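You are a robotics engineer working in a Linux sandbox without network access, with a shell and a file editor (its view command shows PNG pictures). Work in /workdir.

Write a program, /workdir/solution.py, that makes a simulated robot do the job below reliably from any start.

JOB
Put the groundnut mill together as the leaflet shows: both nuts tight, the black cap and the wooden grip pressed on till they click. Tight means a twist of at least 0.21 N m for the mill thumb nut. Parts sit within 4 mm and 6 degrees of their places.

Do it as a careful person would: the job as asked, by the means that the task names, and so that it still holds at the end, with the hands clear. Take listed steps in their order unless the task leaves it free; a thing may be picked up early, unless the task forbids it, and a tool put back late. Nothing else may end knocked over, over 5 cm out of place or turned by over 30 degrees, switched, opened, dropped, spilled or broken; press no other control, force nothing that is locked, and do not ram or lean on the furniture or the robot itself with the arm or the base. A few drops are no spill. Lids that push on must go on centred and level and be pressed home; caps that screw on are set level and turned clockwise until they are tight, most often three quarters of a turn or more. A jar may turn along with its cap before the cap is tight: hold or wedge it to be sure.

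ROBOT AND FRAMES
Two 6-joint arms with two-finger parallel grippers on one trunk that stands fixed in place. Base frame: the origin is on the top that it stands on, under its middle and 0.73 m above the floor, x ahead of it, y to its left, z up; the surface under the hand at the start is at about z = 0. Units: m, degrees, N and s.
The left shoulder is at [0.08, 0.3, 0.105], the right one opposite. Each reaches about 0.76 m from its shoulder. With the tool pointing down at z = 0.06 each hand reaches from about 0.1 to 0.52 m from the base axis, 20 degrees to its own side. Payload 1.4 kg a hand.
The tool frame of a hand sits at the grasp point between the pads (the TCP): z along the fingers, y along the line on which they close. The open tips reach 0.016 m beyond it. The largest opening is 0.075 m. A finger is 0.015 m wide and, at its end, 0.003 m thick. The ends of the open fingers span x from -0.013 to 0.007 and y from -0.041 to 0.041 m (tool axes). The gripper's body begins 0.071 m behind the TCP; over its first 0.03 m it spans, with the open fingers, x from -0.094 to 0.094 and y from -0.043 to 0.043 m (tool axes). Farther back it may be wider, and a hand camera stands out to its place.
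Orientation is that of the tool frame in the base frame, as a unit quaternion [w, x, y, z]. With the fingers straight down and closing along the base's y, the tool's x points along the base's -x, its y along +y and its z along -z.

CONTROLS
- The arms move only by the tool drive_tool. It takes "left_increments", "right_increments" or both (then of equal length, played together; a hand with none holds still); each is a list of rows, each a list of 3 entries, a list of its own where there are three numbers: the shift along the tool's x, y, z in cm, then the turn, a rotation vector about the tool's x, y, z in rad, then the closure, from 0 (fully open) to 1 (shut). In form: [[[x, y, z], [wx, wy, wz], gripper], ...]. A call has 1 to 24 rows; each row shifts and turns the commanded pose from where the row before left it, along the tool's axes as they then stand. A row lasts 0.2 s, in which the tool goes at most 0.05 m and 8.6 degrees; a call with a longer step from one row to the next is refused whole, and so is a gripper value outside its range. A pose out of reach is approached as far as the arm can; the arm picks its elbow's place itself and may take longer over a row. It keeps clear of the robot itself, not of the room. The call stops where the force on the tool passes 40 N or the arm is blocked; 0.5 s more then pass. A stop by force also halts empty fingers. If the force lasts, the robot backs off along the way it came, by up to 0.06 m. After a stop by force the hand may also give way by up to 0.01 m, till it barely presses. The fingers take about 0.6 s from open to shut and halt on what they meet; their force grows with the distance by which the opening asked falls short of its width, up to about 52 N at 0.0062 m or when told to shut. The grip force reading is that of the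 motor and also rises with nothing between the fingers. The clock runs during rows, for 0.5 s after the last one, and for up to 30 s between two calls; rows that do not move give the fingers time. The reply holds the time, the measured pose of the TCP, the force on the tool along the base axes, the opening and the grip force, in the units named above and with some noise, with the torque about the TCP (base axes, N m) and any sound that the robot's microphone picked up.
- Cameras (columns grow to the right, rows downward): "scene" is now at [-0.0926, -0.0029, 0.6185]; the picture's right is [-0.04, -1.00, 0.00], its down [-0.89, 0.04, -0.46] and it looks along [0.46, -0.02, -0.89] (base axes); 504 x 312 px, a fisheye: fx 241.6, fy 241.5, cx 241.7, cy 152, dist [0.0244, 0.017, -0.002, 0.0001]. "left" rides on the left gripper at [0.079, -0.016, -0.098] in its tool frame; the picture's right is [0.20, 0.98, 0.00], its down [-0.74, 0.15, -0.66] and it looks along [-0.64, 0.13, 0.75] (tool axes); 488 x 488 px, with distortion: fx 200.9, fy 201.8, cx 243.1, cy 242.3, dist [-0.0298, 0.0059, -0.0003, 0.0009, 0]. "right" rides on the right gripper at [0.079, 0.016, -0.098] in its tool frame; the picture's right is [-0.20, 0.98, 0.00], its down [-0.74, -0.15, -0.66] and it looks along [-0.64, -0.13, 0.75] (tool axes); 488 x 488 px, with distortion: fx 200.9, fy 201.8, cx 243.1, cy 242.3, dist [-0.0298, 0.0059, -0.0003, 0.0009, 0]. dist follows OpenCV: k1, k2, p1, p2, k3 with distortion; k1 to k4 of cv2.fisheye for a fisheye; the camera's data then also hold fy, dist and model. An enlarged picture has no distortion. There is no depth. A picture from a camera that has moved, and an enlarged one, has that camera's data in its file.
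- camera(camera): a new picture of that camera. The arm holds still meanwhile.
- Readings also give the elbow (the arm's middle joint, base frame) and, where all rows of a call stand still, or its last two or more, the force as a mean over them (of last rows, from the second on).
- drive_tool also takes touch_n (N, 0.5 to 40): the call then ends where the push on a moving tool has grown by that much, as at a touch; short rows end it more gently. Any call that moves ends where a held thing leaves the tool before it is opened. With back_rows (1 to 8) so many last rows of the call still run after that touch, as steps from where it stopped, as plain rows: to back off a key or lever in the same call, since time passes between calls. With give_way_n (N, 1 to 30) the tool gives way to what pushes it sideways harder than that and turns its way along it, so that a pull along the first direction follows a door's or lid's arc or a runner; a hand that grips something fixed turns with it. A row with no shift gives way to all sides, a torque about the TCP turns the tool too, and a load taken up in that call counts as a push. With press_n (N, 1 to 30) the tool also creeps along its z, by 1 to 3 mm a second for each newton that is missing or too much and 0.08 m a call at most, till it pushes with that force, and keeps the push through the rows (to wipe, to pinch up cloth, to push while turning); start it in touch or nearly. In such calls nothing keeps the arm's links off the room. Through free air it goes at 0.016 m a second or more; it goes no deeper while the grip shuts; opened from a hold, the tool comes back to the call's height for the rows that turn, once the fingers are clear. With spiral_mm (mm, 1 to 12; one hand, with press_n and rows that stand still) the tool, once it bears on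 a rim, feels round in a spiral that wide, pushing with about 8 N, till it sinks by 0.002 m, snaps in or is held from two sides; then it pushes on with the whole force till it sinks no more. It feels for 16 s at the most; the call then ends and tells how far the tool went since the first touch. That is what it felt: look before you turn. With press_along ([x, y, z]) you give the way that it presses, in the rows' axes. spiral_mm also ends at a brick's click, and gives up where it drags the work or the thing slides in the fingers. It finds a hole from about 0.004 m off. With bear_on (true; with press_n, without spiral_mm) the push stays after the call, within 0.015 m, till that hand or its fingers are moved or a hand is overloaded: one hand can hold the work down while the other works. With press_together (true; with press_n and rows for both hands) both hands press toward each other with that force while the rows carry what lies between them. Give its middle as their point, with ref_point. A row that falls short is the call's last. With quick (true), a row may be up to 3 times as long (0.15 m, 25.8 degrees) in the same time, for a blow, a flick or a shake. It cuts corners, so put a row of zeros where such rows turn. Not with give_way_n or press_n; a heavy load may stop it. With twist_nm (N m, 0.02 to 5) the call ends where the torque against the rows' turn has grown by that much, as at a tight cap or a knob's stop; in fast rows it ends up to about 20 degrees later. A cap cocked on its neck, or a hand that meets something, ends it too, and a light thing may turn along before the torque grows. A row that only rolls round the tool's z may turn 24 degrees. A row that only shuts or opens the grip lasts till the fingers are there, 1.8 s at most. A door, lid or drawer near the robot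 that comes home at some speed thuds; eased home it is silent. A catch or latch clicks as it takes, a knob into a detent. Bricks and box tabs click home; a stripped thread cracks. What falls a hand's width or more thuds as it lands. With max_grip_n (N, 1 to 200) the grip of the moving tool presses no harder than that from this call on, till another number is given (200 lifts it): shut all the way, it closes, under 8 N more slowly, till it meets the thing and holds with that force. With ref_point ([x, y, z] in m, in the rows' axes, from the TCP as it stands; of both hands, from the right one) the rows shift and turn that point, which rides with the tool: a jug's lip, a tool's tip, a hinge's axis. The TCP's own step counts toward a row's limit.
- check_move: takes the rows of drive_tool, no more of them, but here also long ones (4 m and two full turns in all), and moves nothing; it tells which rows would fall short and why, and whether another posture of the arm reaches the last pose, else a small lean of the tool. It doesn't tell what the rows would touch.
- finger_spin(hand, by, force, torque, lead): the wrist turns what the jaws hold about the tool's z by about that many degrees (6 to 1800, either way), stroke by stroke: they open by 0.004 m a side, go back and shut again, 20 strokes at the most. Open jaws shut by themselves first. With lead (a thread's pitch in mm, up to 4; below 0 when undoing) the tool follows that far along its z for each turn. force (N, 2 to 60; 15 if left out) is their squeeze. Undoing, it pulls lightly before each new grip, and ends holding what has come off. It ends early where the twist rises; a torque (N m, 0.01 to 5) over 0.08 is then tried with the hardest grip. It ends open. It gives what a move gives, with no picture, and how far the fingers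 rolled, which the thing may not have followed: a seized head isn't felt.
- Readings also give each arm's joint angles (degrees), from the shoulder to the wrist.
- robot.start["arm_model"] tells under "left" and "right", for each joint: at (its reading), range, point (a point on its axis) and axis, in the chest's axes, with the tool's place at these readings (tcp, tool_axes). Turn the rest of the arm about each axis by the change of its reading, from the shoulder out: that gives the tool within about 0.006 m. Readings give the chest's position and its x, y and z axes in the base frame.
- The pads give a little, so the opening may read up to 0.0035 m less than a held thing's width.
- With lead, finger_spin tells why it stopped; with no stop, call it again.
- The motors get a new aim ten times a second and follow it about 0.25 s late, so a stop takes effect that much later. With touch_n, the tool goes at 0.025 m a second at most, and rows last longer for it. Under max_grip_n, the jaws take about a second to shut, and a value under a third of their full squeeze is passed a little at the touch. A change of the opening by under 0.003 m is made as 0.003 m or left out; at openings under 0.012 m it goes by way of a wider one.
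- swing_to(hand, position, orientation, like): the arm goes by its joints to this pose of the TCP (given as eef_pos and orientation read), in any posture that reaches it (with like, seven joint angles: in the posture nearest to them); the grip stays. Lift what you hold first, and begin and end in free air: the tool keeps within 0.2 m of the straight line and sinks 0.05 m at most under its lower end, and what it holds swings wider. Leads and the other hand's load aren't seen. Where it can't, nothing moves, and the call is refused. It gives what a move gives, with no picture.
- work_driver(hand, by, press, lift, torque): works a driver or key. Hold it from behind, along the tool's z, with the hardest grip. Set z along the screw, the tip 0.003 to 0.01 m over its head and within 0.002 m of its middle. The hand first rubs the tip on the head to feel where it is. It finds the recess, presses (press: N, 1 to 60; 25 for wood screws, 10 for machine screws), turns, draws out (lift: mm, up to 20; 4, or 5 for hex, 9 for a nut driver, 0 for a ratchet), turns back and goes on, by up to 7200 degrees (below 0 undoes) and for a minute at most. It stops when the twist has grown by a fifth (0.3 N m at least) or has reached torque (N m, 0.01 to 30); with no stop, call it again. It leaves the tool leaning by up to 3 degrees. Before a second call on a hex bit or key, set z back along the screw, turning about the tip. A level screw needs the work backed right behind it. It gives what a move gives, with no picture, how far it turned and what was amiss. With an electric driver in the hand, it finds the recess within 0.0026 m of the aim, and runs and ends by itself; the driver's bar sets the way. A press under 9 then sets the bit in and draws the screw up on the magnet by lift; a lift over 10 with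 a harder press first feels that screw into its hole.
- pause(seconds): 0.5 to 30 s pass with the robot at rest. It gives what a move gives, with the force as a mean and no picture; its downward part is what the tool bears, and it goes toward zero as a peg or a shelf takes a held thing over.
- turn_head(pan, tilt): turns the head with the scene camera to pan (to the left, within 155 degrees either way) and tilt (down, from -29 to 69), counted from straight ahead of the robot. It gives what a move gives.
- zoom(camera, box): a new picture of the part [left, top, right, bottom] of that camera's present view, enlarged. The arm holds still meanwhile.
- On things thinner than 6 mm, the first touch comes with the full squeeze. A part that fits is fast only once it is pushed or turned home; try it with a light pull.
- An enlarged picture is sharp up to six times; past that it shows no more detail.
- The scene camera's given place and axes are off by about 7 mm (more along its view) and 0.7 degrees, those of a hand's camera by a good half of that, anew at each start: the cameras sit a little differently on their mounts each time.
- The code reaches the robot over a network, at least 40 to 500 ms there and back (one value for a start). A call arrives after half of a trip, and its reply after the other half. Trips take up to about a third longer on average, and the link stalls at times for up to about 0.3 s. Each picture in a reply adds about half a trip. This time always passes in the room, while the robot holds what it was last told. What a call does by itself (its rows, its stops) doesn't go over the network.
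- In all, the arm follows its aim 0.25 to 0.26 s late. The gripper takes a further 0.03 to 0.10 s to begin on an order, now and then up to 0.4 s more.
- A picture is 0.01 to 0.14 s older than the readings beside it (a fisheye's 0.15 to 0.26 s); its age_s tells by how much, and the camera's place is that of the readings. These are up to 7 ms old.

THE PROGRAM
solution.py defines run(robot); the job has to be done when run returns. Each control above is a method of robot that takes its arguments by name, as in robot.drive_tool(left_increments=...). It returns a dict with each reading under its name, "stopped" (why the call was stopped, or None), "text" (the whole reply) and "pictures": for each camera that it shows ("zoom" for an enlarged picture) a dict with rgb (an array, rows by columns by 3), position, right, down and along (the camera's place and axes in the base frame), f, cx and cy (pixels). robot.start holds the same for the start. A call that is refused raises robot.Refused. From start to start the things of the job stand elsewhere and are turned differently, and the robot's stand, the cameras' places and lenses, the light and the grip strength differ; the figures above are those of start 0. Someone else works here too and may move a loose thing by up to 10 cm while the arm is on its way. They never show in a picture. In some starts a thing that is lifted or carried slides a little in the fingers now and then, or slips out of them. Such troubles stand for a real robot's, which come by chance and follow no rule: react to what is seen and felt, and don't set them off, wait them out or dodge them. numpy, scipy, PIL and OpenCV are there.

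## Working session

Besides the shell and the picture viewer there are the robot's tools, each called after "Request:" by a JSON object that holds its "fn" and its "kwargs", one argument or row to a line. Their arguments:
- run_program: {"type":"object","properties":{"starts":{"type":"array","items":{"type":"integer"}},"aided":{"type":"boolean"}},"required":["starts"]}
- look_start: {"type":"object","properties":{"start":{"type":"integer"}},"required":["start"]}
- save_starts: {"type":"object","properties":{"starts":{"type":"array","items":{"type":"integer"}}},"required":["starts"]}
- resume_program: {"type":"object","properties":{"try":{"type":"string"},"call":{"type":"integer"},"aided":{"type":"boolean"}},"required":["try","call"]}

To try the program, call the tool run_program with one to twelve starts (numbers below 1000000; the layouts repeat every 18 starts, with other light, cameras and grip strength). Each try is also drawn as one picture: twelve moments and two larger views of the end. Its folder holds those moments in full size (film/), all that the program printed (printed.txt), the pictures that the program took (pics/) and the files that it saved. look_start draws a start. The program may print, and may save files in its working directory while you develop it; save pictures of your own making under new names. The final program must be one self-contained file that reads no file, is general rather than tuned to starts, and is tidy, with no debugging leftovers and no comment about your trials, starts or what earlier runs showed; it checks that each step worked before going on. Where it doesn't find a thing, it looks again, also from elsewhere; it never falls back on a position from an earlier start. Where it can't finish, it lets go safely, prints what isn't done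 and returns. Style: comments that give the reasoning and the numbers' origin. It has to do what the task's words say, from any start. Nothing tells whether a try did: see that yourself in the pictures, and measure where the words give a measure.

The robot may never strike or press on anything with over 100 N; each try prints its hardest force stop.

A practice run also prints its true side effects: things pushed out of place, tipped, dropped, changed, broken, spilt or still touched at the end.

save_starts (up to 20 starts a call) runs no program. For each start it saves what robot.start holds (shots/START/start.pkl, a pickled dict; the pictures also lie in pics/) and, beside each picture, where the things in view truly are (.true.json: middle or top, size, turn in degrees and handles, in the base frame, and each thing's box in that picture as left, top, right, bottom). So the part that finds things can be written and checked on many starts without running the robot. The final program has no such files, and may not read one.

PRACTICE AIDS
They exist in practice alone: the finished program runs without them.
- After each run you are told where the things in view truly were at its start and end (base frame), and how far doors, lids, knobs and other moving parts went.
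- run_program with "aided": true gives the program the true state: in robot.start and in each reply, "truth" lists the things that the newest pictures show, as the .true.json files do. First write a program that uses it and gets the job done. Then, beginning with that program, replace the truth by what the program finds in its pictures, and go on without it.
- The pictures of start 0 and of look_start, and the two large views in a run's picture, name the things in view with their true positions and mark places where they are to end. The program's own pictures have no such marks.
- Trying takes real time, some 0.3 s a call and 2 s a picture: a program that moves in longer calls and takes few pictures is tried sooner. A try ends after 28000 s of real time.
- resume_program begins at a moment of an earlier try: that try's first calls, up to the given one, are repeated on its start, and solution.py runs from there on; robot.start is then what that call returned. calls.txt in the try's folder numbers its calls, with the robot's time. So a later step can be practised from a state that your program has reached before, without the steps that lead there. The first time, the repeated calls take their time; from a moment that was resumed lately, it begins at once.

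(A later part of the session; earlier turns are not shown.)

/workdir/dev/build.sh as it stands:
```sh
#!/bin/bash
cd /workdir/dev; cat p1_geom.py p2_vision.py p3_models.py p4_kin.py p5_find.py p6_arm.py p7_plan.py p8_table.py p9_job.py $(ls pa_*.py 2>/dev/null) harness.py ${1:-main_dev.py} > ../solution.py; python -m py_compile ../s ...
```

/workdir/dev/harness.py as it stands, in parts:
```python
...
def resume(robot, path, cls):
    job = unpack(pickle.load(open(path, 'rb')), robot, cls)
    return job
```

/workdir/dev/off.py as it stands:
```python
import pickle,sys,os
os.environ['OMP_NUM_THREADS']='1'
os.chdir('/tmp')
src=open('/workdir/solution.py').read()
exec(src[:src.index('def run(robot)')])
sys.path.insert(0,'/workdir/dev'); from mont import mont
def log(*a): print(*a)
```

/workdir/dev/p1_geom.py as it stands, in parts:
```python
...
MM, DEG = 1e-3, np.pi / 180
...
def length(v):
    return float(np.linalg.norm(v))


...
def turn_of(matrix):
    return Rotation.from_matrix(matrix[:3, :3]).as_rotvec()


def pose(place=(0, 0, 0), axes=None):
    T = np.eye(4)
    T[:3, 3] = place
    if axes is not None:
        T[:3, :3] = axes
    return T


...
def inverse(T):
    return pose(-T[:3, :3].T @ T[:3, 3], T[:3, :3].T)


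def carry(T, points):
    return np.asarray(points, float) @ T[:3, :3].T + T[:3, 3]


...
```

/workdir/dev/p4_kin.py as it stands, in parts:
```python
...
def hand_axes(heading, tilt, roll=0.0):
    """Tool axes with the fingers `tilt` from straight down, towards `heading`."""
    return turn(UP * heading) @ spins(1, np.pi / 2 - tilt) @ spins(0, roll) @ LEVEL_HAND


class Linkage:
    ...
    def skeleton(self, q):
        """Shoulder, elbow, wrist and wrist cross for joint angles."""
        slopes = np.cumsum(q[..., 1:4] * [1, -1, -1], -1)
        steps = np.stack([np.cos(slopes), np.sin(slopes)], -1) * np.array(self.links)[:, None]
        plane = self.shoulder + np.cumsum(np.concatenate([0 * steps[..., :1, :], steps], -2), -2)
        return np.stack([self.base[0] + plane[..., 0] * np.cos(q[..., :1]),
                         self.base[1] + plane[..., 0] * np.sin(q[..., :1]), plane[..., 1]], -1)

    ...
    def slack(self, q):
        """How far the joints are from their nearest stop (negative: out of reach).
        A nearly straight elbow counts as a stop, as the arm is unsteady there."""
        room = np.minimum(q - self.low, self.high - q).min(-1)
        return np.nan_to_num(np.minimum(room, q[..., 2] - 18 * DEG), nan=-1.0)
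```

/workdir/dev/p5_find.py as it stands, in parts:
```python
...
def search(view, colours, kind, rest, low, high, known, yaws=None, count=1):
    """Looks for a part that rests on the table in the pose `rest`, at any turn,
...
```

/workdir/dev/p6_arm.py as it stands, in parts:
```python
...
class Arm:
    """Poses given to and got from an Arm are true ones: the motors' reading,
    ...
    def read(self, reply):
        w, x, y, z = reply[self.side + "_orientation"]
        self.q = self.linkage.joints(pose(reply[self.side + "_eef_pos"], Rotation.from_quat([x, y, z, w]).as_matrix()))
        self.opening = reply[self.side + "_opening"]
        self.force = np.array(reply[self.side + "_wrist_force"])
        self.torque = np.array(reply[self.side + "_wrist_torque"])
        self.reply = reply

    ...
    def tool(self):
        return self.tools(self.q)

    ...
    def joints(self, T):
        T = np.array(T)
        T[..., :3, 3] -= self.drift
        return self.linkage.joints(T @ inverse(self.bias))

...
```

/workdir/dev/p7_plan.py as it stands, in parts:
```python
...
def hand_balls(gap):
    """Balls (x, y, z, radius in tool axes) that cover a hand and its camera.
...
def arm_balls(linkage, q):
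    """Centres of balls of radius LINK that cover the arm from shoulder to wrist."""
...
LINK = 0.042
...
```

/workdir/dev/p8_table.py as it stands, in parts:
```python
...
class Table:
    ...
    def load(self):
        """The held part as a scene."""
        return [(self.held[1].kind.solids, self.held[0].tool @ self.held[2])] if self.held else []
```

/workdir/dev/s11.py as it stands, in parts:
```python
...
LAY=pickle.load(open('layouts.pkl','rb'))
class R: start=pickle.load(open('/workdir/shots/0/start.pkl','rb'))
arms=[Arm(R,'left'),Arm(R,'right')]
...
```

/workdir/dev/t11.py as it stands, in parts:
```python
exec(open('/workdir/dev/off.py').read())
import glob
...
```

View /workdir/runs/020_start0/film.png

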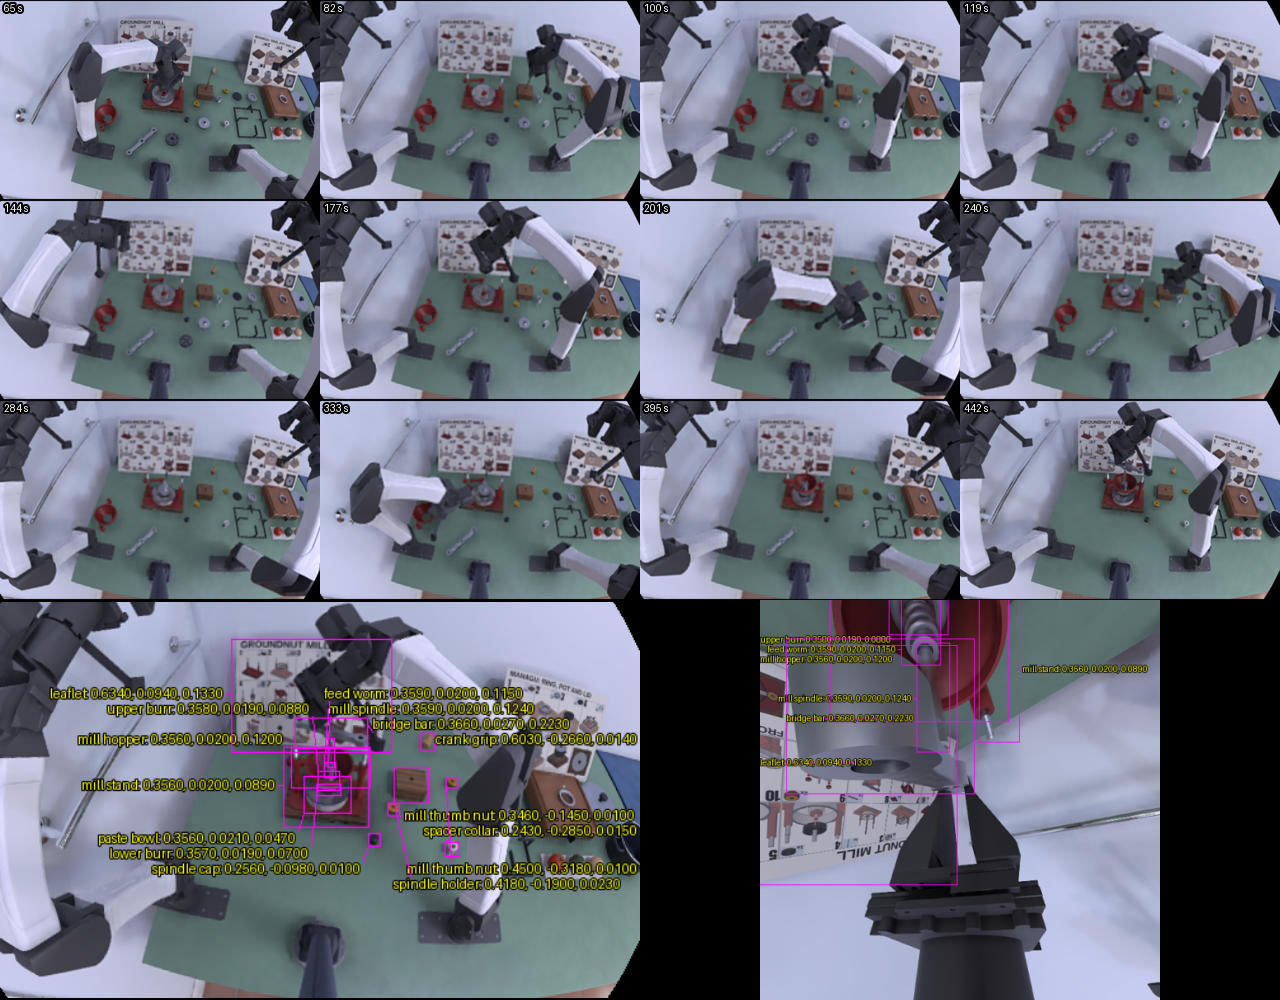

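```bash
cd /workdir/dev; ./pic 020 400 4 f0239_sight f0243_see f0244_see f0249_get f0249_see f0255_get f0293_get f0303_sight f0306_see f0307_see f0312_get f0315_get f0315_see f0320_see; ./lg 020 239 250 XXX; ./lg 020 303 316 "  drive"
```

```text
10
[239] sight hopper sup 0.50 d [-0.89 -0.79 -0.35] r [0.02 0.05 0.38]
[240] drive l 2 [224.3 232.7 42.9] F [ 1 -1 1] M [-0.02 0.06 0.08] o 28.6 
[241] drive l 2 [225.1 232.3 41.1] F [-2 4 -1] M [ 0.08 0.02 -0.04] o 28.6 
[242] drive l 2 [224.9 232. 41. ] F [ 0 -1 2] M [ 0.04 -0.03 -0.05] o 28.6 
[243] drive l 2 [224.9 232.1 41.3] F [ 2 -3 -1] M [ 0.06 0. -0.02] o 28.6 
[244] drive l 1 [223.6 229.8 39.5] F [ 0 -1 -1] M [ 0. 0. -0.09] o 7.5 
[245] drive l 7 [221.6 231.6 97.5] F [ 1 0 -6] M [-0.09 -0.11 -0.02] o 7.5 
[246] see_hold hopper sup 0.11 d [-0.4 -0.2 -0.99] r [-0.11 -2.15 0.81]
[247] drive l 24 [309. 27.8 296.7] F [-1 5 -7] M [-0.18 0.12 -0.02] o 7.5 
[248] drive l 7 [309.1 24.1 272.5] F [ 3 -5 3] M [ 0. 0.25 -0.01] o 7.5 
[248] travel left q [-59. 86. 60. 82. 16. 41.] t 7.6
[249] get_bearings stand sup 0.55 d [0.87 3.41 2.34] r [-0.64 -0.61 -0.15]
[249] get_bearings stand sup 0.54 d [-0.26 0.1 0.13] r [-0.02 -0.08 -0.01]
[249] see_hold hopper sup 0.14 d [-1.74 -0.09 -0.93] r [ 0.83 -1.03 -0.33]
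[249] OBS hopper origin-stand [ -3.22 1.4 226.53] lean [ 2.15 -1.51] yaw 89.4 mid [354.52 22.26 252.75] TRUE [357, 22, 268] yaw 90 tilt 15
[250] drive l 9 {'touch_n': 12} [312.1 25.8 204.7] F [ 1 -1 1] M [ 0.16 0.09 -0.01] o 7.5 
 File "solution.py", line 1793, in run
 job.step(); save(job, len(job.fitted))
 ~~~~~~~~^^
 File "solution.py", line 1682, in step
 return self.put_on(move.seat, move)
 ~~~~~~~~~~~^^^^^^^^^^^^^^^^^
 File "solution.py", line 1624, in put_on
 self.pass_gate(part_at(height, twist), mouths)
 ~~~~~~~~~~~~~~^^^^^^^^^^^^^^^^^^^^^^^^^^^^^^^^
 File "solution.py", line 1595, in pass_gate
 self.line_up(shifted(goal, np.array([1.5 * x, 1.5 * y, 3]) * MM), mouths)
 ~~~~~~~~~~~~^^^^^^^^^^^^^^^^^^^^^^^^^^^^^^^^^^^^^^^^^^^^^^^^^^^^^^^^^^^^^
 File "solution.py", line 1585, in line_up
 T = self.observe()
 File "solution.py", line 1756, in observe
 T = _observe(s); p = s.held[1]
 File "solution.py", line 1577, in observe
 self.see_hold(self.get_bearings(arm))
 ~~~~~~~~~~~~~~~~~^^^^^
 File "solution.py", line 1327, in get_bearings
 raise Trouble(f"the {arm.side} hand's camera does not make out the stand")
<run_path>.Trouble: the right hand's camera does not make out the stand

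[303] sight bridge sup 0.65 d [ 1.81 -0.01 0.19] r [ 0.75 -0.28 -0.4 ]
[309] see_hold bridge sup 0.54 d [ 0.7 -0.5 -0.25] r [-0.31 -0.14 0.05]
[311] travel right q [43. 54. 14. 95. 15. -8.] t 6.6
[312] get_bearings stand sup 0.54 d [ 3.23 0.52 -2.24] r [ 0.08 -0.36 -0.26]
[312] get_bearings stand sup 0.59 d [ 0.49 0.93 -1.31] r [-0. 0.12 -0. ]
[312] see_hold bridge sup 0.62 d [0.03 0.19 0.04] r [ 0.01 0.02 -0.08]
[312] OBS bridge origin-stand [ 6.17 -3.54 234.66] lean [ 4.11 -1.64] yaw 61.7 mid [363.43 17.82 241.64] TRUE [364, 17, 238] yaw 60 tilt 5
[315] get_bearings stand sup 0.59 d [-0.6 0.17 -0.88] r [-0.19 0.41 -0.02]
[315] see_hold bridge sup 0.64 d [ 0.04 -0.02 0.02] r [ 0.12 0.09 -0.06]
[315] OBS bridge origin-stand [ 1.5 0.64 220.38] lean [-0.74 0.18] yaw 61.1 mid [358.16 22.22 227.38] TRUE [360, 22, 224] yaw 60 tilt 1
 File "solution.py", line 1793, in run
 job.step(); save(job, len(job.fitted))
 ~~~~~~~~^^
 File "solution.py", line 1682, in step
 return self.put_on(move.seat, move)
 ~~~~~~~~~~~^^^^^^^^^^^^^^^^^
 File "solution.py", line 1624, in put_on
 self.pass_gate(part_at(height, twist), mouths)
 ~~~~~~~~~~~~~~^^^^^^^^^^^^^^^^^^^^^^^^^^^^^^^^
 File "solution.py", line 1595, in pass_gate
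 self.line_up(shifted(goal, np.array([1.5 * x, 1.5 * y, 3]) * MM), mouths)
 ~~~~~~~~~~~~^^^^^^^^^^^^^^^^^^^^^^^^^^^^^^^^^^^^^^^^^^^^^^^^^^^^^^^^^^^^^
 File "solution.py", line 1585, in line_up
 T = self.observe()
 File "solution.py", line 1756, in observe
 T = _observe(s); p = s.held[1]
 File "solution.py", line 1577, in observe
 self.see_hold(self.get_bearings(arm))
 ~~~~~~~~~~~~~~~~~^^^^^
 File "solution.py", line 1327, in get_bearings
 raise Trouble(f"the {arm.side} hand's camera does not make out the stand")
<run_path>.Trouble: the right hand's camera does not make out the stand
```

View /tmp/m.png

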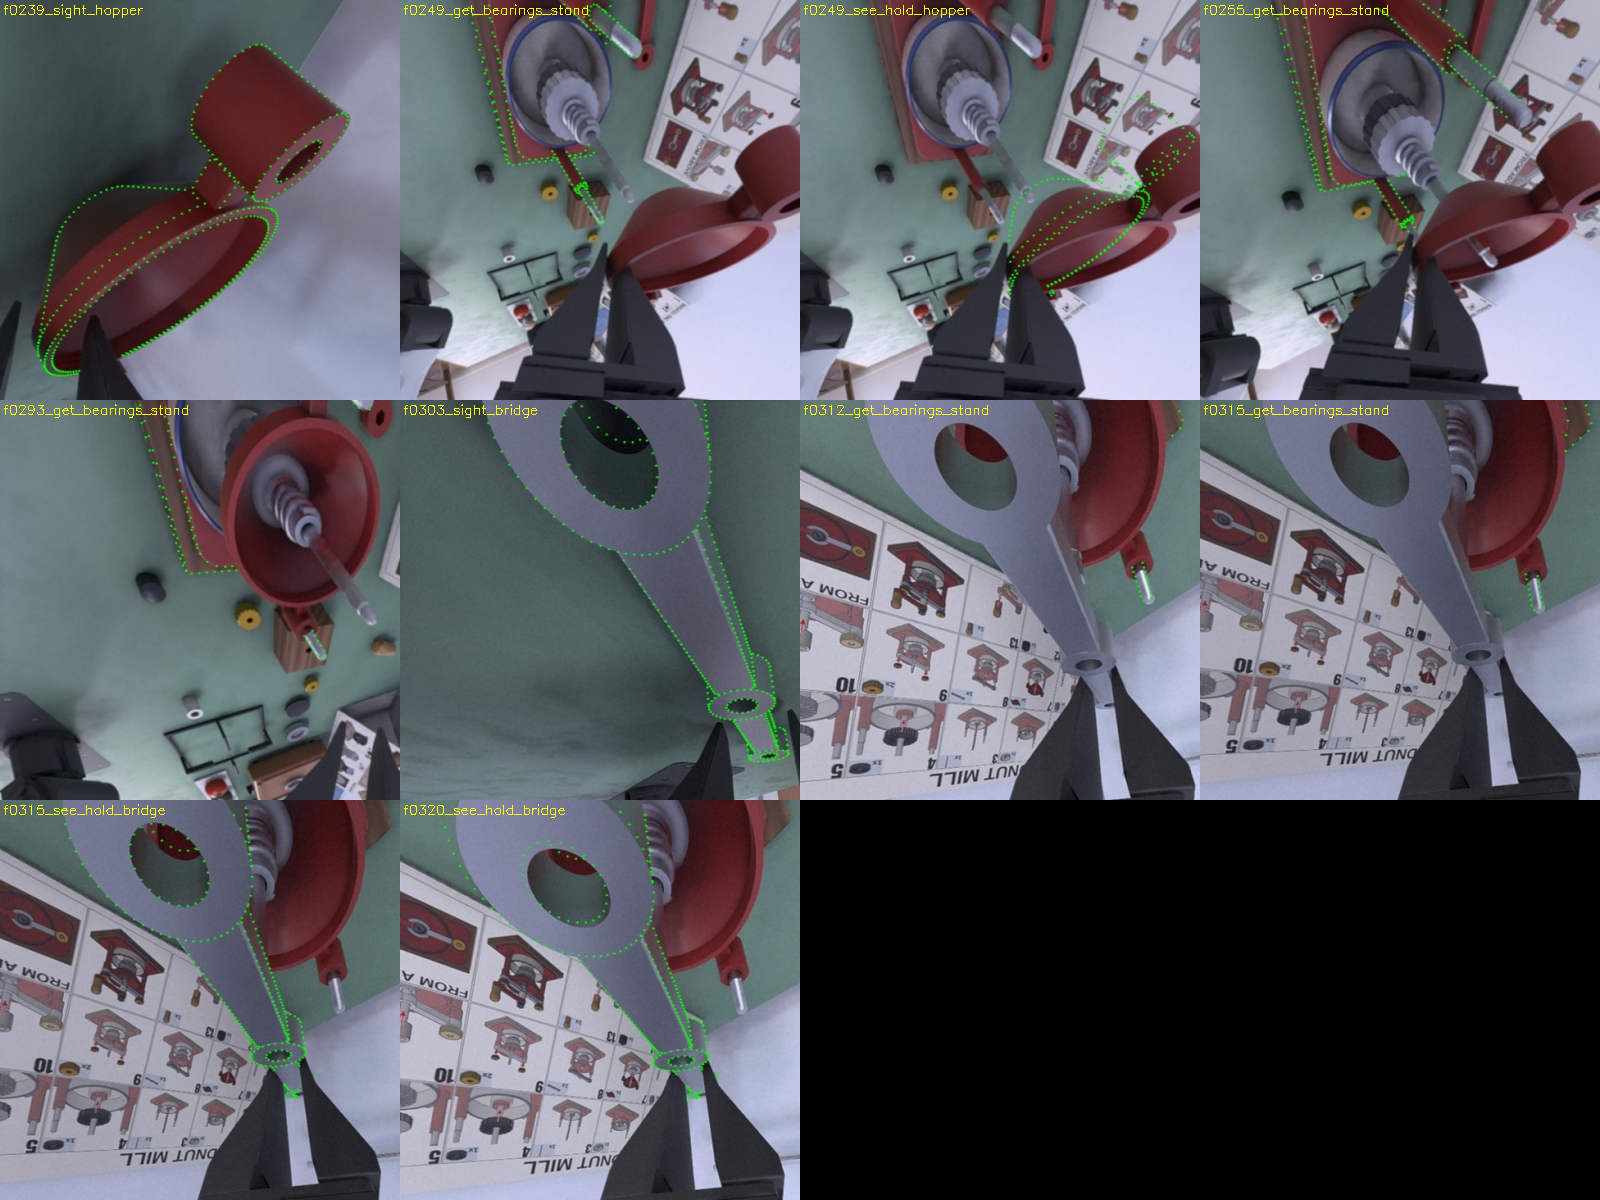

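```bash
cd /workdir/dev; sed -i 's/ || \$0 !~ \/^\\\[\///' lg; cat lg | tail -1; ./lg 020 122 136 XXX; ./lg 020 185 194 XXX; ./pic 020 400 4 f0172_sight f0177_sight f0179_sight f0183_see f0184_see f0185_see f0188_see f0142_si f0146_si f0148_si
```

```text
awk -F'[][]' -v a=${2:-0} -v b=${3:-99999} '$2+0>=a && $2+0<=b' $d/log.txt | grep -Ev "${4:-  drive|get_bearings|see_hold|travel}" | sed 's/  */ /g' | cut -c1-${W:-170}
[122] drive r 2 [134.9 -90.1 39.9] F [-1 0 3] M [-0.12 0.02 0.01] o 75.0 right hand out of reach, approached as far as the arm can: row 1 (row 1: the arm would meet the r
[123] drive r 1 [134.6 -89.6 39.7] F [-1 -4 -1] M [-0.01 -0.07 -0.02] o 50.8 
[124] drive r 7 [136.8 -85.9 92.1] F [ 1 -3 -6] M [0.12 0.02 0.08] o 50.8 
[125] see_hold lower burr sup 0.57 d [-2. -0.11 0.95] r [-0.26 -0.17 0.18]
[126] drive r 24 [371.5 18.8 261.5] F [ -7 -6 -11] M [ 0.04 -0.07 -0.07] o 50.8 
[126] travel right q [43. 68. 37. 84. 7. 1.] t 4.7
[127] get_bearings stand sup 0.69 d [ 0.03 -0.37 3.11] r [-0.32 -0.24 0.16]
[127] get_bearings stand sup 0.70 d [-0.03 -0. 0.06] r [-0.01 0.01 -0.02]
[127] see_hold lower burr sup 0.66 d [-0.26 -0.1 0.42] r [ 0.12 0.33 -0.09]
[127] OBS lower burr origin-stand [ 25.29 -3.19 219.64] lean [ 3.12 -1.58] yaw 49.6 mid [382.46 18.16 227.13] TRUE [381, 16, 229] yaw 116 tilt 4
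[128] see_lean spindle sup 0.50 d [ 0.07 -0.09 0.04] r [0. 0.15 1.23]
[129] drive r 4 [342.9 23. 260.5] F [6 6 5] M [-0.04 0.05 0.09] o 50.8 
[130] drive r 2 [344.4 22.8 262.1] F [-1 -2 -6] M [-0.03 0.06 0.06] o 50.8 
[131] get_bearings stand sup 0.68 d [ 0.69 0.15 -0.01] r [ 0.33 0.06 -0.46]
[131] see_hold lower burr sup 0.68 d [-0.09 -0.03 0.31] r [-0.19 0.06 0.13]
[131] OBS lower burr origin-stand [ -0.02 -0.15 220.32] lean [-0.58 0.25] yaw 50.0 mid [356.66 21.45 227.82] TRUE [356, 20, 229] yaw 117 tilt 1
[132] drive r 4 [344.7 23.2 253.7] F [-4 -6 -9] M [-0.03 0.04 0.08] o 50.8 
[133] get_bearings stand sup 0.65 d [-0.14 0.8 -1.12] r [-0.04 0.1 0.14]
[133] see_hold lower burr sup 0.67 d [ 0.07 0.05 -0.12] r [-0.07 0.05 0.05]
[133] OBS lower burr origin-stand [ 0.18 -0.77 213.17] lean [-0.07 1.03] yaw 49.8 mid [356.93 20.93 220.67] TRUE [356, 19, 221] yaw 117 tilt 1
[133] SUNK 3.8
[134] drive r 18 {'touch_n': 12} [338.2 21.3 170.7] F [6 6 1] M [-0.07 0.05 -0.11] o 50.8 
[135] get_bearings stand sup 0.59 d [-0.94 -0.14 0.17] r [0.29 0.04 0.47]
[135] see_hold lower burr sup 0.60 d [-0.05 -0.09 0.05] r [ 0.11 0.18 -0.08]
[135] OBS lower burr origin-stand [ -5.37 -2.21 129.84] lean [-0.11 0.36] yaw 50.2 mid [351.37 19.4 137.34] TRUE [351, 18, 137] yaw 118 tilt 0
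[135] LOWERED -2.2
[136] drive r 1 [338.2 23.5 172.8] F [ 0 0 -2] M [-0.02 0.03 -0.05] o 66.0 
[185] drive r 7 [ 384.8 -274.5 84.8] F [ 0 2 -4] M [ 0.01 -0.05 -0.01] o 22.4 
[186] see_hold worm sup 0.84 d [ 0.24 -0.34 -0.81] r [-0.06 0.39 0.04]
[187] drive r 22 [350.5 36.1 309.2] F [4 5 4] M [ 0.07 -0.05 -0.06] o 22.4 
[187] travel right q [50. 69. 30. 85. -4. 4.] t 6.8
[188] get_bearings stand sup 0.70 d [-0.26 2.78 0.71] r [0.16 0.26 0.03]
[188] see_hold worm sup 0.66 d [-0.17 -0.11 0.69] r [-0.03 0.58 0.02]
[188] OBS worm origin-stand [ 2.51 5.22 273.3 ] lean [-6.55 -1.75] yaw 48.1 mid [357.32 26.26 290.18] TRUE [357, 26, 290] yaw 112 tilt 7
[189] see_lean spindle sup 0.44 d [-0.11 -0.11 0.17] r [ 0.37 -1.03 0.61]
[190] drive r 7 {'touch_n': 12} [344.5 26.7 254.2] F [5 6 5] M [-0.06 0.03 -0.08] o 22.4 
[191] get_bearings stand sup 0.67 d [ 0.73 -2.42 -0.23] r [ 0.27 -0.45 0.14]
[191] see_hold worm sup 0.67 d [-0.12 -0.06 -0.07] r [ 0.12 -0.1 -0.08]
[191] OBS worm origin-stand [ -7.1 -2.5 218.3] lean [0.29 0.05] yaw 50.7 mid [349.74 19.08 235.3 ] TRUE [349, 17, 236] yaw 115 tilt 0
[192] drive r 2 [349. 27.8 258.1] F [-6 -7 -8] M [ 0.09 -0.1 -0.06] o 22.4 
[193] drive r 2 [350.2 27.1 256.6] F [0 0 2] M [ 0.03 -0.03 -0.1 ] o 22.4 
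[194] get_bearings stand sup 0.68 d [-0.08 -0.12 -0.85] r [-0.3 0.13 -0.14]
[194] see_hold worm sup 0.64 d [ 0.02 0.04 -0.04] r [-0.1 -0.2 0.07]
[194] OBS worm origin-stand [ -1.22 -1.61 221.48] lean [ 0.03 -0.58] yaw 50.4 mid [355.55 19.77 238.48] TRUE [354, 18, 240] yaw 114 tilt 0
7
```

View /tmp/m.png

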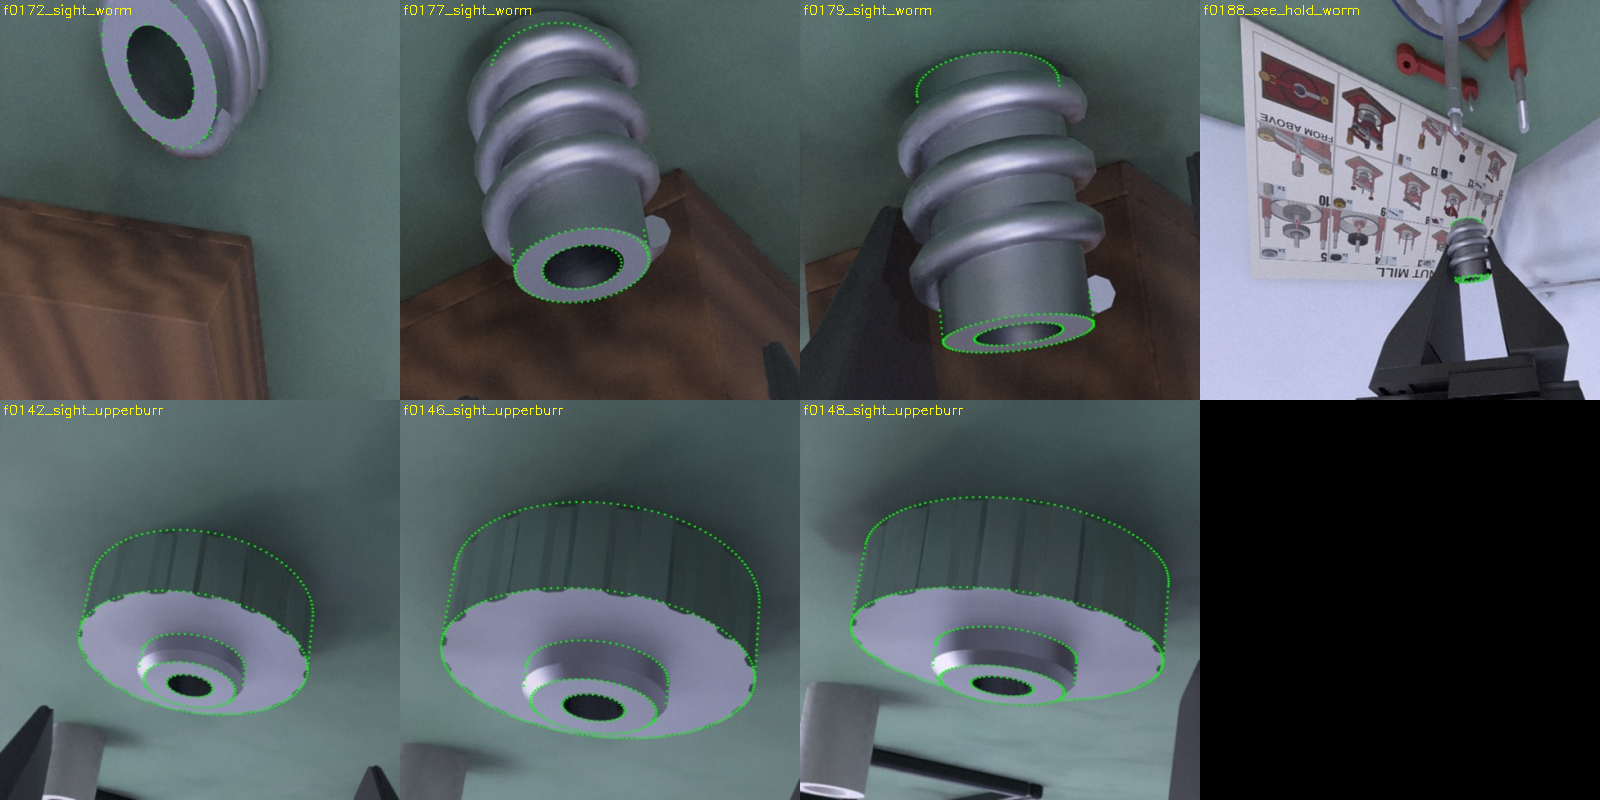

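```bash
cd /workdir/dev; W=330 ./lg 020 113 122 "sight|see_" ; W=330 ./lg 020 169 186 "sight|see_"; grep -c "out of reach" ../runs/020_start0/log.txt;  grep "out of reach" ../runs/020_start0/log.txt | cut -c1-12 | tr '\n' ' '
```

```text
[113] drive r 23 [142. -94.2 57.4] F [2 2 2] M [ 0.08 -0.06 -0.06] o 75.0 
[113] travel right q [ 65. 127. 136. 43. 5. 0.] t 4.0
[115] drive r 2 [135.5 -89.2 52. ] F [ 1 -2 2] M [-0.09 0.02 0.1 ] o 75.0 
[117] drive r 4 {'touch_n': 25} [134.9 -89.2 41.8] F [ 0 -1 3] M [-0.08 0.07 0.05] o 75.0 right hand out of reach, approached as far as the arm can: row 3 (row 3: the arm would meet the robot's body; short by 0.007 m and 0.0 degrees)
[119] drive r 3 [135.4 -89.6 41.6] F [0 0 4] M [-0.01 0.08 -0.02] o 75.0 right hand out of reach, approached as far as the arm can: row 1 (row 1: the arm would meet the robot's body; short by 0.005 m and 1.0 degrees)
[120] drive r 3 [135.3 -89.6 41.6] F [0 0 2] M [-0.08 0.06 -0.01] o 75.0 right hand out of reach, approached as far as the arm can: row 1 (row 1: the arm would meet the robot's body; short by 0.006 m and 0.0 degrees)
[121] drive r 2 [135.2 -89.7 41.3] F [1 1 2] M [-0.11 0.06 0.01] o 75.0 right hand out of reach, approached as far as the arm can: row 1 (row 1: the arm would meet the robot's body; short by 0.014 m and 4.0 degrees)
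[122] drive r 2 [134.9 -90.1 39.9] F [-1 0 3] M [-0.12 0.02 0.01] o 75.0 right hand out of reach, approached as far as the arm can: row 1 (row 1: the arm would meet the robot's body; short by 0.011 m and 4.0 degrees)
[169] drive l 18 [297.8 298.6 534.2] F [1 0 4] M [-0.01 0.12 0.04] o 75.0 
[169] travel left q [ -1. 130. 75. 40. 1. 1.] t 2.5
[170] drive r 24 [ 358.8 -191.9 128.2] F [-1 0 1] M [-0.02 -0.05 -0.06] o 41.8 
[171] drive r 5 [ 331.8 -179.7 93.1] F [-1 -1 2] M [-0.05 -0.03 -0.06] o 41.8 
[171] travel right q [ 23. 95. 102. 69. 17. -79.] t 4.3
[173] drive r 12 [ 378. -254.6 49.3] F [-3 0 0] M [-0.07 0.06 0.05] o 41.8 
[174] drive r 3 [ 386.2 -260.9 63.6] F [ 1 -1 -3] M [ 0.07 -0.08 0.07] o 41.8 
[175] drive r 2 [ 385.1 -260.6 67.1] F [ 4 -1 -1] M [-0.01 -0.05 0.01] o 41.8 
[176] drive r 2 [ 384.8 -259.2 67.2] F [ 2 -1 -1] M [ 0.05 -0.04 0.07] o 41.8 
[178] drive r 5 {'touch_n': 25} [ 381.9 -256.3 30.9] F [-1 0 2] M [-0.09 0.07 -0.05] o 41.8 
[180] drive r 2 [ 379.4 -264.5 28.3] F [-6 2 -1] M [ 0.08 -0.04 -0.04] o 41.8 
[181] drive r 2 [ 386.4 -266.2 30.3] F [ 0 -1 -1] M [0.03 0.05 0.04] o 41.8 
[182] drive r 2 [ 384.4 -264.7 29.8] F [ 6 -3 0] M [0.06 0.04 0.05] o 41.8 
[183] drive r 2 [ 384.2 -264.4 30.3] F [ 5 -2 -1] M [0.08 0.04 0.03] o 41.8 
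[184] drive r 1 [ 384.5 -265.1 30.1] F [-1 0 0] M [ 0.07 -0.05 0.02] o 22.4 
[185] drive r 7 [ 384.8 -274.5 84.8] F [ 0 2 -4] M [ 0.01 -0.05 -0.01] o 22.4 
5
[117]    dri [119]    dri [120]    dri [121]    dri [122]    dri 
```

```bash
cd /workdir/dev; cat > main_x.py <<'E'
def run(robot):
    import re
    job = resume(robot, '/workdir/runs/012_start0/state_0.pkl', Fitter)
    rng = np.random.default_rng(0); out = []
    arm = job.arms[1]; L = arm.linkage
    for k in range(220):
        az = rng.uniform(-10, 115) * DEG; tilt = rng.choice([-15, 0, 12, 22, 28, 34, 39, 43, 55]) * DEG; z = rng.choice([0.015, 0.015, 0.03, 0.08, 0.15, 0.22]); dh = rng.choice([0, 0, 1, 1]) * rng.uniform(-100, 100) * DEG
        Ts = [pose([*(L.base[:2] + r * np.array([np.cos(az), np.sin(az)])), z], hand_axes(az + dh, tilt)) for r in np.arange(0.33, 0.1, -0.01)]
        q = L.joints(np.array(Ts)); ok = L.slack(q) > 2 * DEG
        if ok.sum() < 3: continue
        Ts = [T for T, o in zip(Ts, ok) if o]
        last = L.tool(arm.aim); rows = []
        for T in Ts:
            s = inverse(last) @ T; rows.append([(s[:3, 3] * 100).tolist(), turn_of(s).tolist(), float(k % 2)]); last = T
        try: r = robot.check_move(right_increments=rows)
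        except robot.Refused as e: print(str(e)[:100]); continue
        out.append((np.array(Ts), k % 2, r['text']))
    pickle.dump(out, open('scan.pkl', 'wb'))
    print(out[0][2][:500])
E
./build.sh main_x.py
```

```text
(no output)
```

Request:
{"fn": "resume_program", "kwargs": {
  "try": "012_start0",
  "call": 14
}}

```text
start 0: the program ran to its end; ended at 28 s after 195 calls; force stops 0; side effects: none; picture: runs/021_start0/film.png
truly, at the start (base frame, m): paste bowl middle [0.405, 0.283, 0.017], turned -98.0 degrees; mill spindle middle [0.418, -0.19, 0.1], turned -92.0 degrees; lower burr middle [0.153, -0.037, 0.008], turned 146.0 degrees; upper burr middle [0.243, -0.178, 0.011], turned -37.0 degrees; feed worm middle [0.384, -0.265, 0.017], turned 147.0 degrees; mill hopper middle [0.219, 0.271, 0.026], turned -176.0 degrees; bridge bar middle [0.127, 0.089, 0.007], turned 143.0 degrees; spacer collar middle [0.243, -0.285, 0.015], turned 36.0 degrees; mill crank middle [0.477, 0.083, 0.021], turned 99.0 degrees; mill thumb nut middle [0.346, -0.145, 0.01], turned -18.0 degrees; mill thumb nut middle [0.45, -0.318, 0.01], turned 32.0 degrees; spindle cap middle [0.256, -0.098, 0.01], turned -14.0 degrees; crank grip middle [0.603, -0.266, 0.014], turned -25.0 degrees; little burner cap middle [0.425, -0.385, 0.008], turned -90.0 degrees; spindle holder middle [0.418, -0.19, 0.023], turned -92.0 degrees; burner crown middle [0.425, -0.48, 0.011], turned -90.0 degrees
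truly, at the end (base frame, m): paste bowl middle [0.405, 0.283, 0.017], turned -98.0 degrees; mill spindle middle [0.418, -0.19, 0.1], turned -92.0 degrees; lower burr middle [0.153, -0.037, 0.008], turned 146.0 degrees; upper burr middle [0.243, -0.178, 0.011], turned -37.0 degrees; feed worm middle [0.384, -0.265, 0.017], turned 147.0 degrees; mill hopper middle [0.219, 0.271, 0.026], turned -176.0 degrees; bridge bar middle [0.127, 0.089, 0.007], turned 143.0 degrees; spacer collar middle [0.243, -0.285, 0.015], turned 36.0 degrees; mill crank middle [0.477, 0.083, 0.021], turned 99.0 degrees; mill thumb nut middle [0.346, -0.145, 0.01], turned -18.0 degrees; mill thumb nut middle [0.45, -0.318, 0.01], turned 32.0 degrees; spindle cap middle [0.256, -0.098, 0.01], turned -14.0 degrees; crank grip middle [0.603, -0.266, 0.014], turned -25.0 degrees
right hand would fall short: row 11, 12, 13, 14, 15, 16, 17, 18, 19, 20, 21, 22, 23 (row 11: the arm would meet the robot's body; short by 0.005 m and 0.0 degrees; no clear posture reaches the last pose from here)
```

```bash
cd /workdir/dev; cat > t20.py <<'E'
exec(open('/workdir/dev/off.py').read())
import re
class R: start=pickle.load(open('/workdir/shots/0/start.pkl','rb'))
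arm=Arm(R,'right'); L=arm.linkage
D=pickle.load(open('/workdir/runs/021_start0/scan.pkl','rb'))
rows=[]
from collections import Counter
print(Counter(re.sub(r'[\d.,]+','',t).replace('  ','') for _,_,t in D).most_common(8))
for Ts,g,t in D:
    m=re.search(r'row (\d+): ([^;]*)',t)
    i=int(m.group(1))-1 if m else None
    if m and i>0:
        T=Ts[i-1]; q=L.joints(T); cam=carry(T,[0.084,0,-0.111]); sk=L.skeleton(q)
        r=length((T[:3,3]-L.base)[:2]); rc=length((cam-L.base)[:2])
        def seg(p,a,b): u=np.clip((p-a)@(b-a)/((b-a)@(b-a)),0,1); return length(p-a-u*(b-a))
        rows.append((m.group(2)[-12:],round(T[2,3]*1e3),round(r*1e3),'cam',round(rc*1e3),round(cam[2]*1e3),round(seg(cam,sk[0],sk[1])*1e3),round(seg(cam,sk[1],sk[2])*1e3),'pole',round(length(T[:2,3]-[-.06,0])*1e3),round(length(cam[:2]-[-.06,0])*1e3),np.round(q/DEG).astype(int).tolist()))
for r in sorted(rows,key=lambda r:r[5])[::2]: print(*r)
print(L.base,L.shoulder,L.links,L.low/DEG,L.high/DEG)
E
python t20.py
```

```text
[('every row is in reach', 49), ("right hand would fall short: row(row : the arm would meet the robot's body; short bym anddegrees; no clear posture reaches the last pose from here)", 32), ("right hand would fall short: row (row : the arm would meet the robot's body; short bym anddegrees; no clear posture reaches the last pose from here)", 29), ("right hand would fall short: row(row : the arm would meet the robot's body; short bym anddegrees; no clear posture reaches the last pose from here; it does with the tool turned by [- - -] degrees about the base axes)", 10), ("right hand would fall short: row (row : the arm would meet the robot's body; short bym anddegrees; no clear posture reaches the last pose from here; it does with the tool turned by [-] degrees about the base axes)", 9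), ("right hand would fall short: row (row : the arm would meet the robot's body; short bym anddegrees; no clear posture reaches the last pose from here; it does with the tool turned by [--] degrees about the base axes)", 8), ("right hand would fall short: row(row : the arm would meet the robot's body; short bym anddegrees; no clear posture reaches the last pose from here; it does with the tool turned by [-] degrees about the base axes)", 8), ('right hand would fall short: row(row : jointat its end ( is at the shoulder); short bym anddegrees; no clear posture reaches the last pose from here)', 6)]
robot's body 15 190 cam 171 10 178 212 pole 246 154 [98, 101, 136, 63, -55, 100]
robot's body 15 230 cam 93 39 98 182 pole 349 314 [36, 126, 149, 24, 0, 0]
robot's body 15 170 cam 83 39 94 196 pole 317 377 [18, 139, 150, 48, 32, -41]
robot's body 15 250 cam 116 48 111 182 pole 249 274 [60, 115, 142, 24, 4, -5]
robot's body 15 190 cam 75 48 81 187 pole 325 354 [28, 133, 148, 40, 18, -23]
robot's body 15 250 cam 115 48 110 182 pole 291 283 [52, 115, 142, 24, 0, 0]
robot's body 30 220 cam 83 54 81 182 pole 373 326 [27, 131, 147, 32, 0, 0]
robot's body 30 200 cam 63 54 67 182 pole 403 338 [14, 139, 149, 38, 0, 0]
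robot's body 15 200 cam 68 60 66 182 pole 421 347 [7, 127, 145, 38, 0, 0]
robot's body 15 200 cam 80 60 76 185 pole 280 325 [47, 125, 144, 39, 11, -17]
robot's body 30 160 cam 116 63 108 204 pole 384 431 [-12, 129, 141, 62, 36, -64]
robot's body 15 240 cam 114 74 99 182 pole 217 251 [70, 108, 133, 37, 0, 0]
robot's body 15 230 cam 104 74 89 182 pole 244 267 [63, 111, 135, 38, 0, 0]
robot's body 15 240 cam 114 74 99 182 pole 212 249 [71, 108, 133, 37, 0, 0]
robot's body 30 220 cam 88 75 75 182 pole 265 281 [57, 122, 139, 38, 0, 0]
robot's body 30 210 cam 78 75 65 182 pole 370 326 [27, 125, 140, 40, 0, 0]
robot's body 15 200 cam 81 86 63 182 pole 357 323 [30, 113, 135, 46, 0, 0]
robot's body 30 150 cam 134 89 120 200 pole 279 394 [38, 123, 136, 68, 26, -69]
robot's body 30 140 cam 179 101 163 199 pole 336 450 [20, 117, 132, 77, 22, -96]
robot's body 30 210 cam 91 101 71 182 pole 340 314 [36, 112, 130, 49, 0, 0]
robot's body 80 140 cam 162 104 144 207 pole 367 471 [-19, 115, 124, 95, 41, -111]
robot's body 15 140 cam 96 106 85 185 pole 412 418 [-6, 118, 136, 63, 8, -40]
robot's body 15 150 cam 125 106 112 188 pole 283 376 [53, 115, 135, 63, 10, -52]
robot's body 15 190 cam 85 106 65 180 pole 294 296 [48, 105, 129, 54, 0, 0]
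robot's body 80 220 cam 86 113 67 182 pole 435 366 [5, 130, 133, 48, 5, -6]
robot's body 80 220 cam 85 113 65 182 pole 234 272 [65, 130, 133, 48, 0, 0]
robot's body 80 170 cam 96 113 81 197 pole 249 356 [43, 135, 132, 67, 31, -47]
robot's body 30 190 cam 85 121 67 177 pole 385 339 [18, 106, 126, 59, 0, 0]
robot's body 30 150 cam 152 121 139 191 pole 248 173 [61, 116, 131, 70, -11, 67]
robot's body 80 140 cam 142 125 128 206 pole 215 344 [57, 125, 126, 87, 34, -86]
robot's body 80 320 cam 204 125 185 186 pole 144 131 [90, 98, 112, 45, -14, 22]
robot's body 80 220 cam 88 125 71 181 pole 308 298 [46, 124, 129, 52, 0, 0]
robot's body 80 200 cam 84 139 73 179 pole 436 385 [-2, 123, 126, 60, 8, -16]
robot's body 80 130 cam 86 139 83 188 pole 355 406 [5, 136, 129, 79, 22, -50]
robot's body 15 140 cam 88 144 66 161 pole 395 364 [1, 88, 120, 73, 0, 0]
robot's body 15 140 cam 88 144 67 161 pole 356 342 [22, 88, 120, 73, -1, -3]
robot's body 150 210 cam 71 145 65 180 pole 149 259 [90, 147, 130, 53, 0, 0]
robot's body 30 130 cam 78 159 59 155 pole 364 343 [14, 92, 120, 77, 0, 0]
robot's body 80 130 cam 163 171 163 192 pole 302 407 [47, 123, 123, 88, 12, -83]
robot's body 80 170 cam 72 171 75 163 pole 360 352 [24, 114, 119, 73, 3, -13]
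robot's body 80 160 cam 55 171 61 159 pole 286 302 [50, 117, 120, 74, 0, 0]
robot's body 150 170 cam 33 174 64 166 pole 344 320 [30, 144, 122, 70, 0, 0]
robot's body 80 130 cam 46 191 56 144 pole 363 332 [15, 111, 118, 83, 0, 0]
robot's body 80 130 cam 56 191 64 146 pole 233 303 [79, 112, 119, 83, 0, -13]
[ 0.06 -0.3   0.06] [0.02 0.1 ] (0.2640698581815047, 0.25222943920169194, 0.07403035133003488) [-147.99  -27.99  -11.76  -74.24  -88.   -118.  ] [173.01 178.01 161.24 101.76  88.   118.  ]
```

```bash
cd /workdir/dev; cat > t21.py <<'E'
exec(open('/workdir/dev/t20.py').read().split('rows=[]')[0])
def seg(p,a,b): u=np.clip((p-a)@(b-a)/((b-a)@(b-a)),0,1); return length(p-a-u*(b-a))
X=[]
for Ts,g,t in D:
    m=re.search(r'short: row ([\d, ]+)\(row \d+: ([^;]*)',t)
    bad=[int(x)-1 for x in m.group(1).split(',')] if m else []
    if m and 'body' not in m.group(2): continue
    for i,T in enumerate(Ts):
        q=L.joints(T); sk=L.skeleton(q); cam=carry(T,[0.084,0.018,-0.111])
        X.append((i in bad,q[2]/DEG+0.42*q[3]/DEG,seg(cam,sk[0],sk[1])*1e3,seg(cam,L.base*[1,1,0],L.base+[0,0,0.03])*1e3,*(q/DEG),*(T[:3,3]*1e3),*(cam*1e3),*(sk[3]*1e3)))
X=np.array(X); bad=X[:,0]>0
ok=(X[:,1]<156)&(X[:,2]>92)&(X[:,3]>122)
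print(len(X),bad.sum(),(ok&bad).sum(),(~ok&~bad).sum())
print(np.round(X[ok&bad][:,1:]).astype(int))
E
python t21.py
```

```text
3680 1332 396 502
[[103 145 289 ...  17  98 229]
 [106 146 279 ...  18  88 229]
 [109 146 270 ...  18  78 229]
 ...
 [142 129 145 ...   1 -77 182]
 [145 119 135 ...   3 -87 182]
 [147 110 125 ...   6 -96 182]]
```

```bash
cd /workdir/dev; cat >> t21.py <<'E'
Y=X[ok&bad]
np.set_printoptions(threshold=99999)
print(np.round(Y[::14,1:]).astype(int))
E
python t21.py | tail -30
```

```text
 [147 110 125 ...   6 -96 182]]
[[ 103  145  289   96   56   61   99   -4  -16   51   20   80   55  -36  209   17   98  229]
 [ 139   98  170   99   86  102   89   -4  -14   55 -120   80   59 -175  209   21  -41  229]
 [ 122  164  214   94   97   92   73    0    0   39  -11  150   30 -131  221   41  -32  321]
 [ 118  176  230  101   92   88   73    0    0    0    4  150    5 -117  221    4  -17  321]
 [ 128  260  277   96   82  109   45  -22   49   59   30   15  -45  -44   74   30    3  182]
 [ 113  194  249  101   64   84   70    0    0   -3   24   15   -5  -62  126  -11   67  181]
 [ 142  181  182   98  105  143   -3    0    0   15   17   30   17 -124   25   31  -93  161]
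 [ 136  216  257   94  103   96   96   12  -83   54  -90  150  158 -114  241   46  -90  322]
 [ 151  187  204  110  111  127   57  -53   69   87  -62   80  -39 -122   75   -6 -122  211]
 [ 135  119  168   90   91  102   79    0    0   60  -80   80   42 -164  191   60  -36  246]
 [ 111  174  254  100   97   77   82    0    0   10   -4  220   13 -132  279   16  -43  387]
 [ 133  111  188  100  125   93   93    0    0   33 -142  220   37 -270  279   40 -181  387]
 [ 134  177  198   91  102  115   46  -14   23   81   -1   80    8 -112  125   57  -52  242]
 [ 132  235  263   84   82  104   68    0  -71  130  -29   30  199  -81  141   90  -10  196]
 [ 125  183  208   98   78  103   54   -1    3   18    7   15    8  -99  106   17   15  187]
 [ 151  155  142  102  115  153   -3    0    0    0  -27   15   12 -166   10   24 -135  146]
 [ 136  103  177   92   83   99   90   -2   -8   65 -110   80   56 -165  209   49  -26  229]
 [ 137  175  186   81   96  129   18    0    0  112   16   15   72 -115   48  100  -54  172]
 [ 151  116  124   93  117  142   23    0    0   48  -40   30   36 -178   54   51 -122  182]
 [ 145  138  146   92  106  137   20    0    0   51  -20   15   37 -156   48   53  -91  172]
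 [ 121  174  221  105   71   91   70    0  -18   -3   -7   30   27  -87  141  -27   30  196]
 [ 147  171  162  102  108  149   -7    0    0   -2   -7   15    9 -146   10   21 -115  146]
 [ 145  172  172   88  108  145   -2    0    0   73   10   30   49 -129   25   68 -101  161]
 [ 155  165  155   63  107  142   30   51  -59   63  -60   15  147 -172   10  140 -139  146]
 [ 126  181  215   92   74   99   66    0   18   37  -21   15   -3  -97  126   49   21  181]
 [ 140  279  282   90   83  118   51  -55   86  173  -33   15   34  -19   10   62  -37  146]
 [ 119  153  228   92   63   84   84    0    0   50  -30   30   34  -83  159   47   55  179]
 [ 130  164  188   96  110  107   53    0    0   30   -2  150   26 -138  183   37  -72  307]
 [ 140  139  155  105   98  126   34    0    0  -12  -30   15    3 -156   74   -2  -67  182]]
```

```bash
cd /workdir/dev; cat > t22.py <<'E'
exec(open('/workdir/dev/t21.py').read().split('Y=X[ok&bad]')[0].replace('print(np.round','#'))
Q=X[:,4:10]*DEG; T=L.tool(Q); hb=hand_balls(0.06)
C=np.concatenate([hb[:,:3]@T[:,:3,:3].transpose(0,2,1)+T[:,None,:3,3],arm_balls(L,Q)],1); r=np.r_[hb[:,3],np.full(12,LINK)]
for px in (-0.06,-0.03,-0.01,0,0.01,0.02,0.04):
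    d=(np.linalg.norm(C[...,:2]-[px,0],axis=2)-r).min(1)*1e3
    t=np.percentile(d[ok&bad],99); print(px,'max bad',np.round(np.sort(d[ok&bad])[-8:]),'good lost',(ok&~bad&(d<t)).sum())
d=(np.linalg.norm(C[...,:2]-[0,0],axis=2)-r).min(1)*1e3
i=np.argsort(-d*(ok&bad))[:10]; print(np.c_[d[i],X[i,1:]].round().astype(int))
E
python t22.py
```

```text
3680 1332 396 502
-0.06 max bad [111. 111. 111. 112. 115. 120. 130. 139.] good lost 185
-0.03 max bad [ 82.  86.  92.  93. 102. 112. 122. 132.] good lost 226
-0.01 max bad [ 73.  82.  82.  92. 101. 111. 121. 131.] good lost 305
0 max bad [ 74.  77.  83.  93. 102. 112. 122. 131.] good lost 357
0.01 max bad [ 70.  75.  85.  94. 103. 113. 122. 132.] good lost 393
0.02 max bad [ 61.  70.  79.  89.  98. 108. 118. 127.] good lost 404
0.04 max bad [ 59.  61.  71.  81.  91. 101. 111. 121.] good lost 434
[[ 131  136   98  186  100  132   95   99    0    0   40 -182  220   43 -309  279   46 -221  387]
 [ 122  136  101  185  100  130   95   97    0    0   38 -172  220   42 -299  279   45 -211  387]
 [ 112  135  104  186  100  128   94   96    0    0   37 -162  220   40 -290  279   43 -201  387]
 [ 102  134  108  187  100  126   94   94    0    0   35 -152  220   38 -280  279   41 -191  387]
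 [  93  133  111  188  100  125   93   93    0    0   33 -142  220   37 -270  279   40 -181  387]
 [  83  131  115  191  100  123   93   92    0    0   31 -133  220   35 -260  279   38 -171  387]
 [  77  155  165  155   63  107  142   30   51  -59   63  -60   15  147 -172   10  140 -139  146]
 [  74  130  119  193  100  121   92   91    0    0   30 -123  220   33 -250  279   36 -161  387]
 [  68  153  172  163   65  105  141   28   50  -57   63  -50   15  147 -162   10  140 -129  146]
 [  65  129  124  196  100  119   91   90    0    0   28 -113  220   32 -240  279   35 -152  387]]
```

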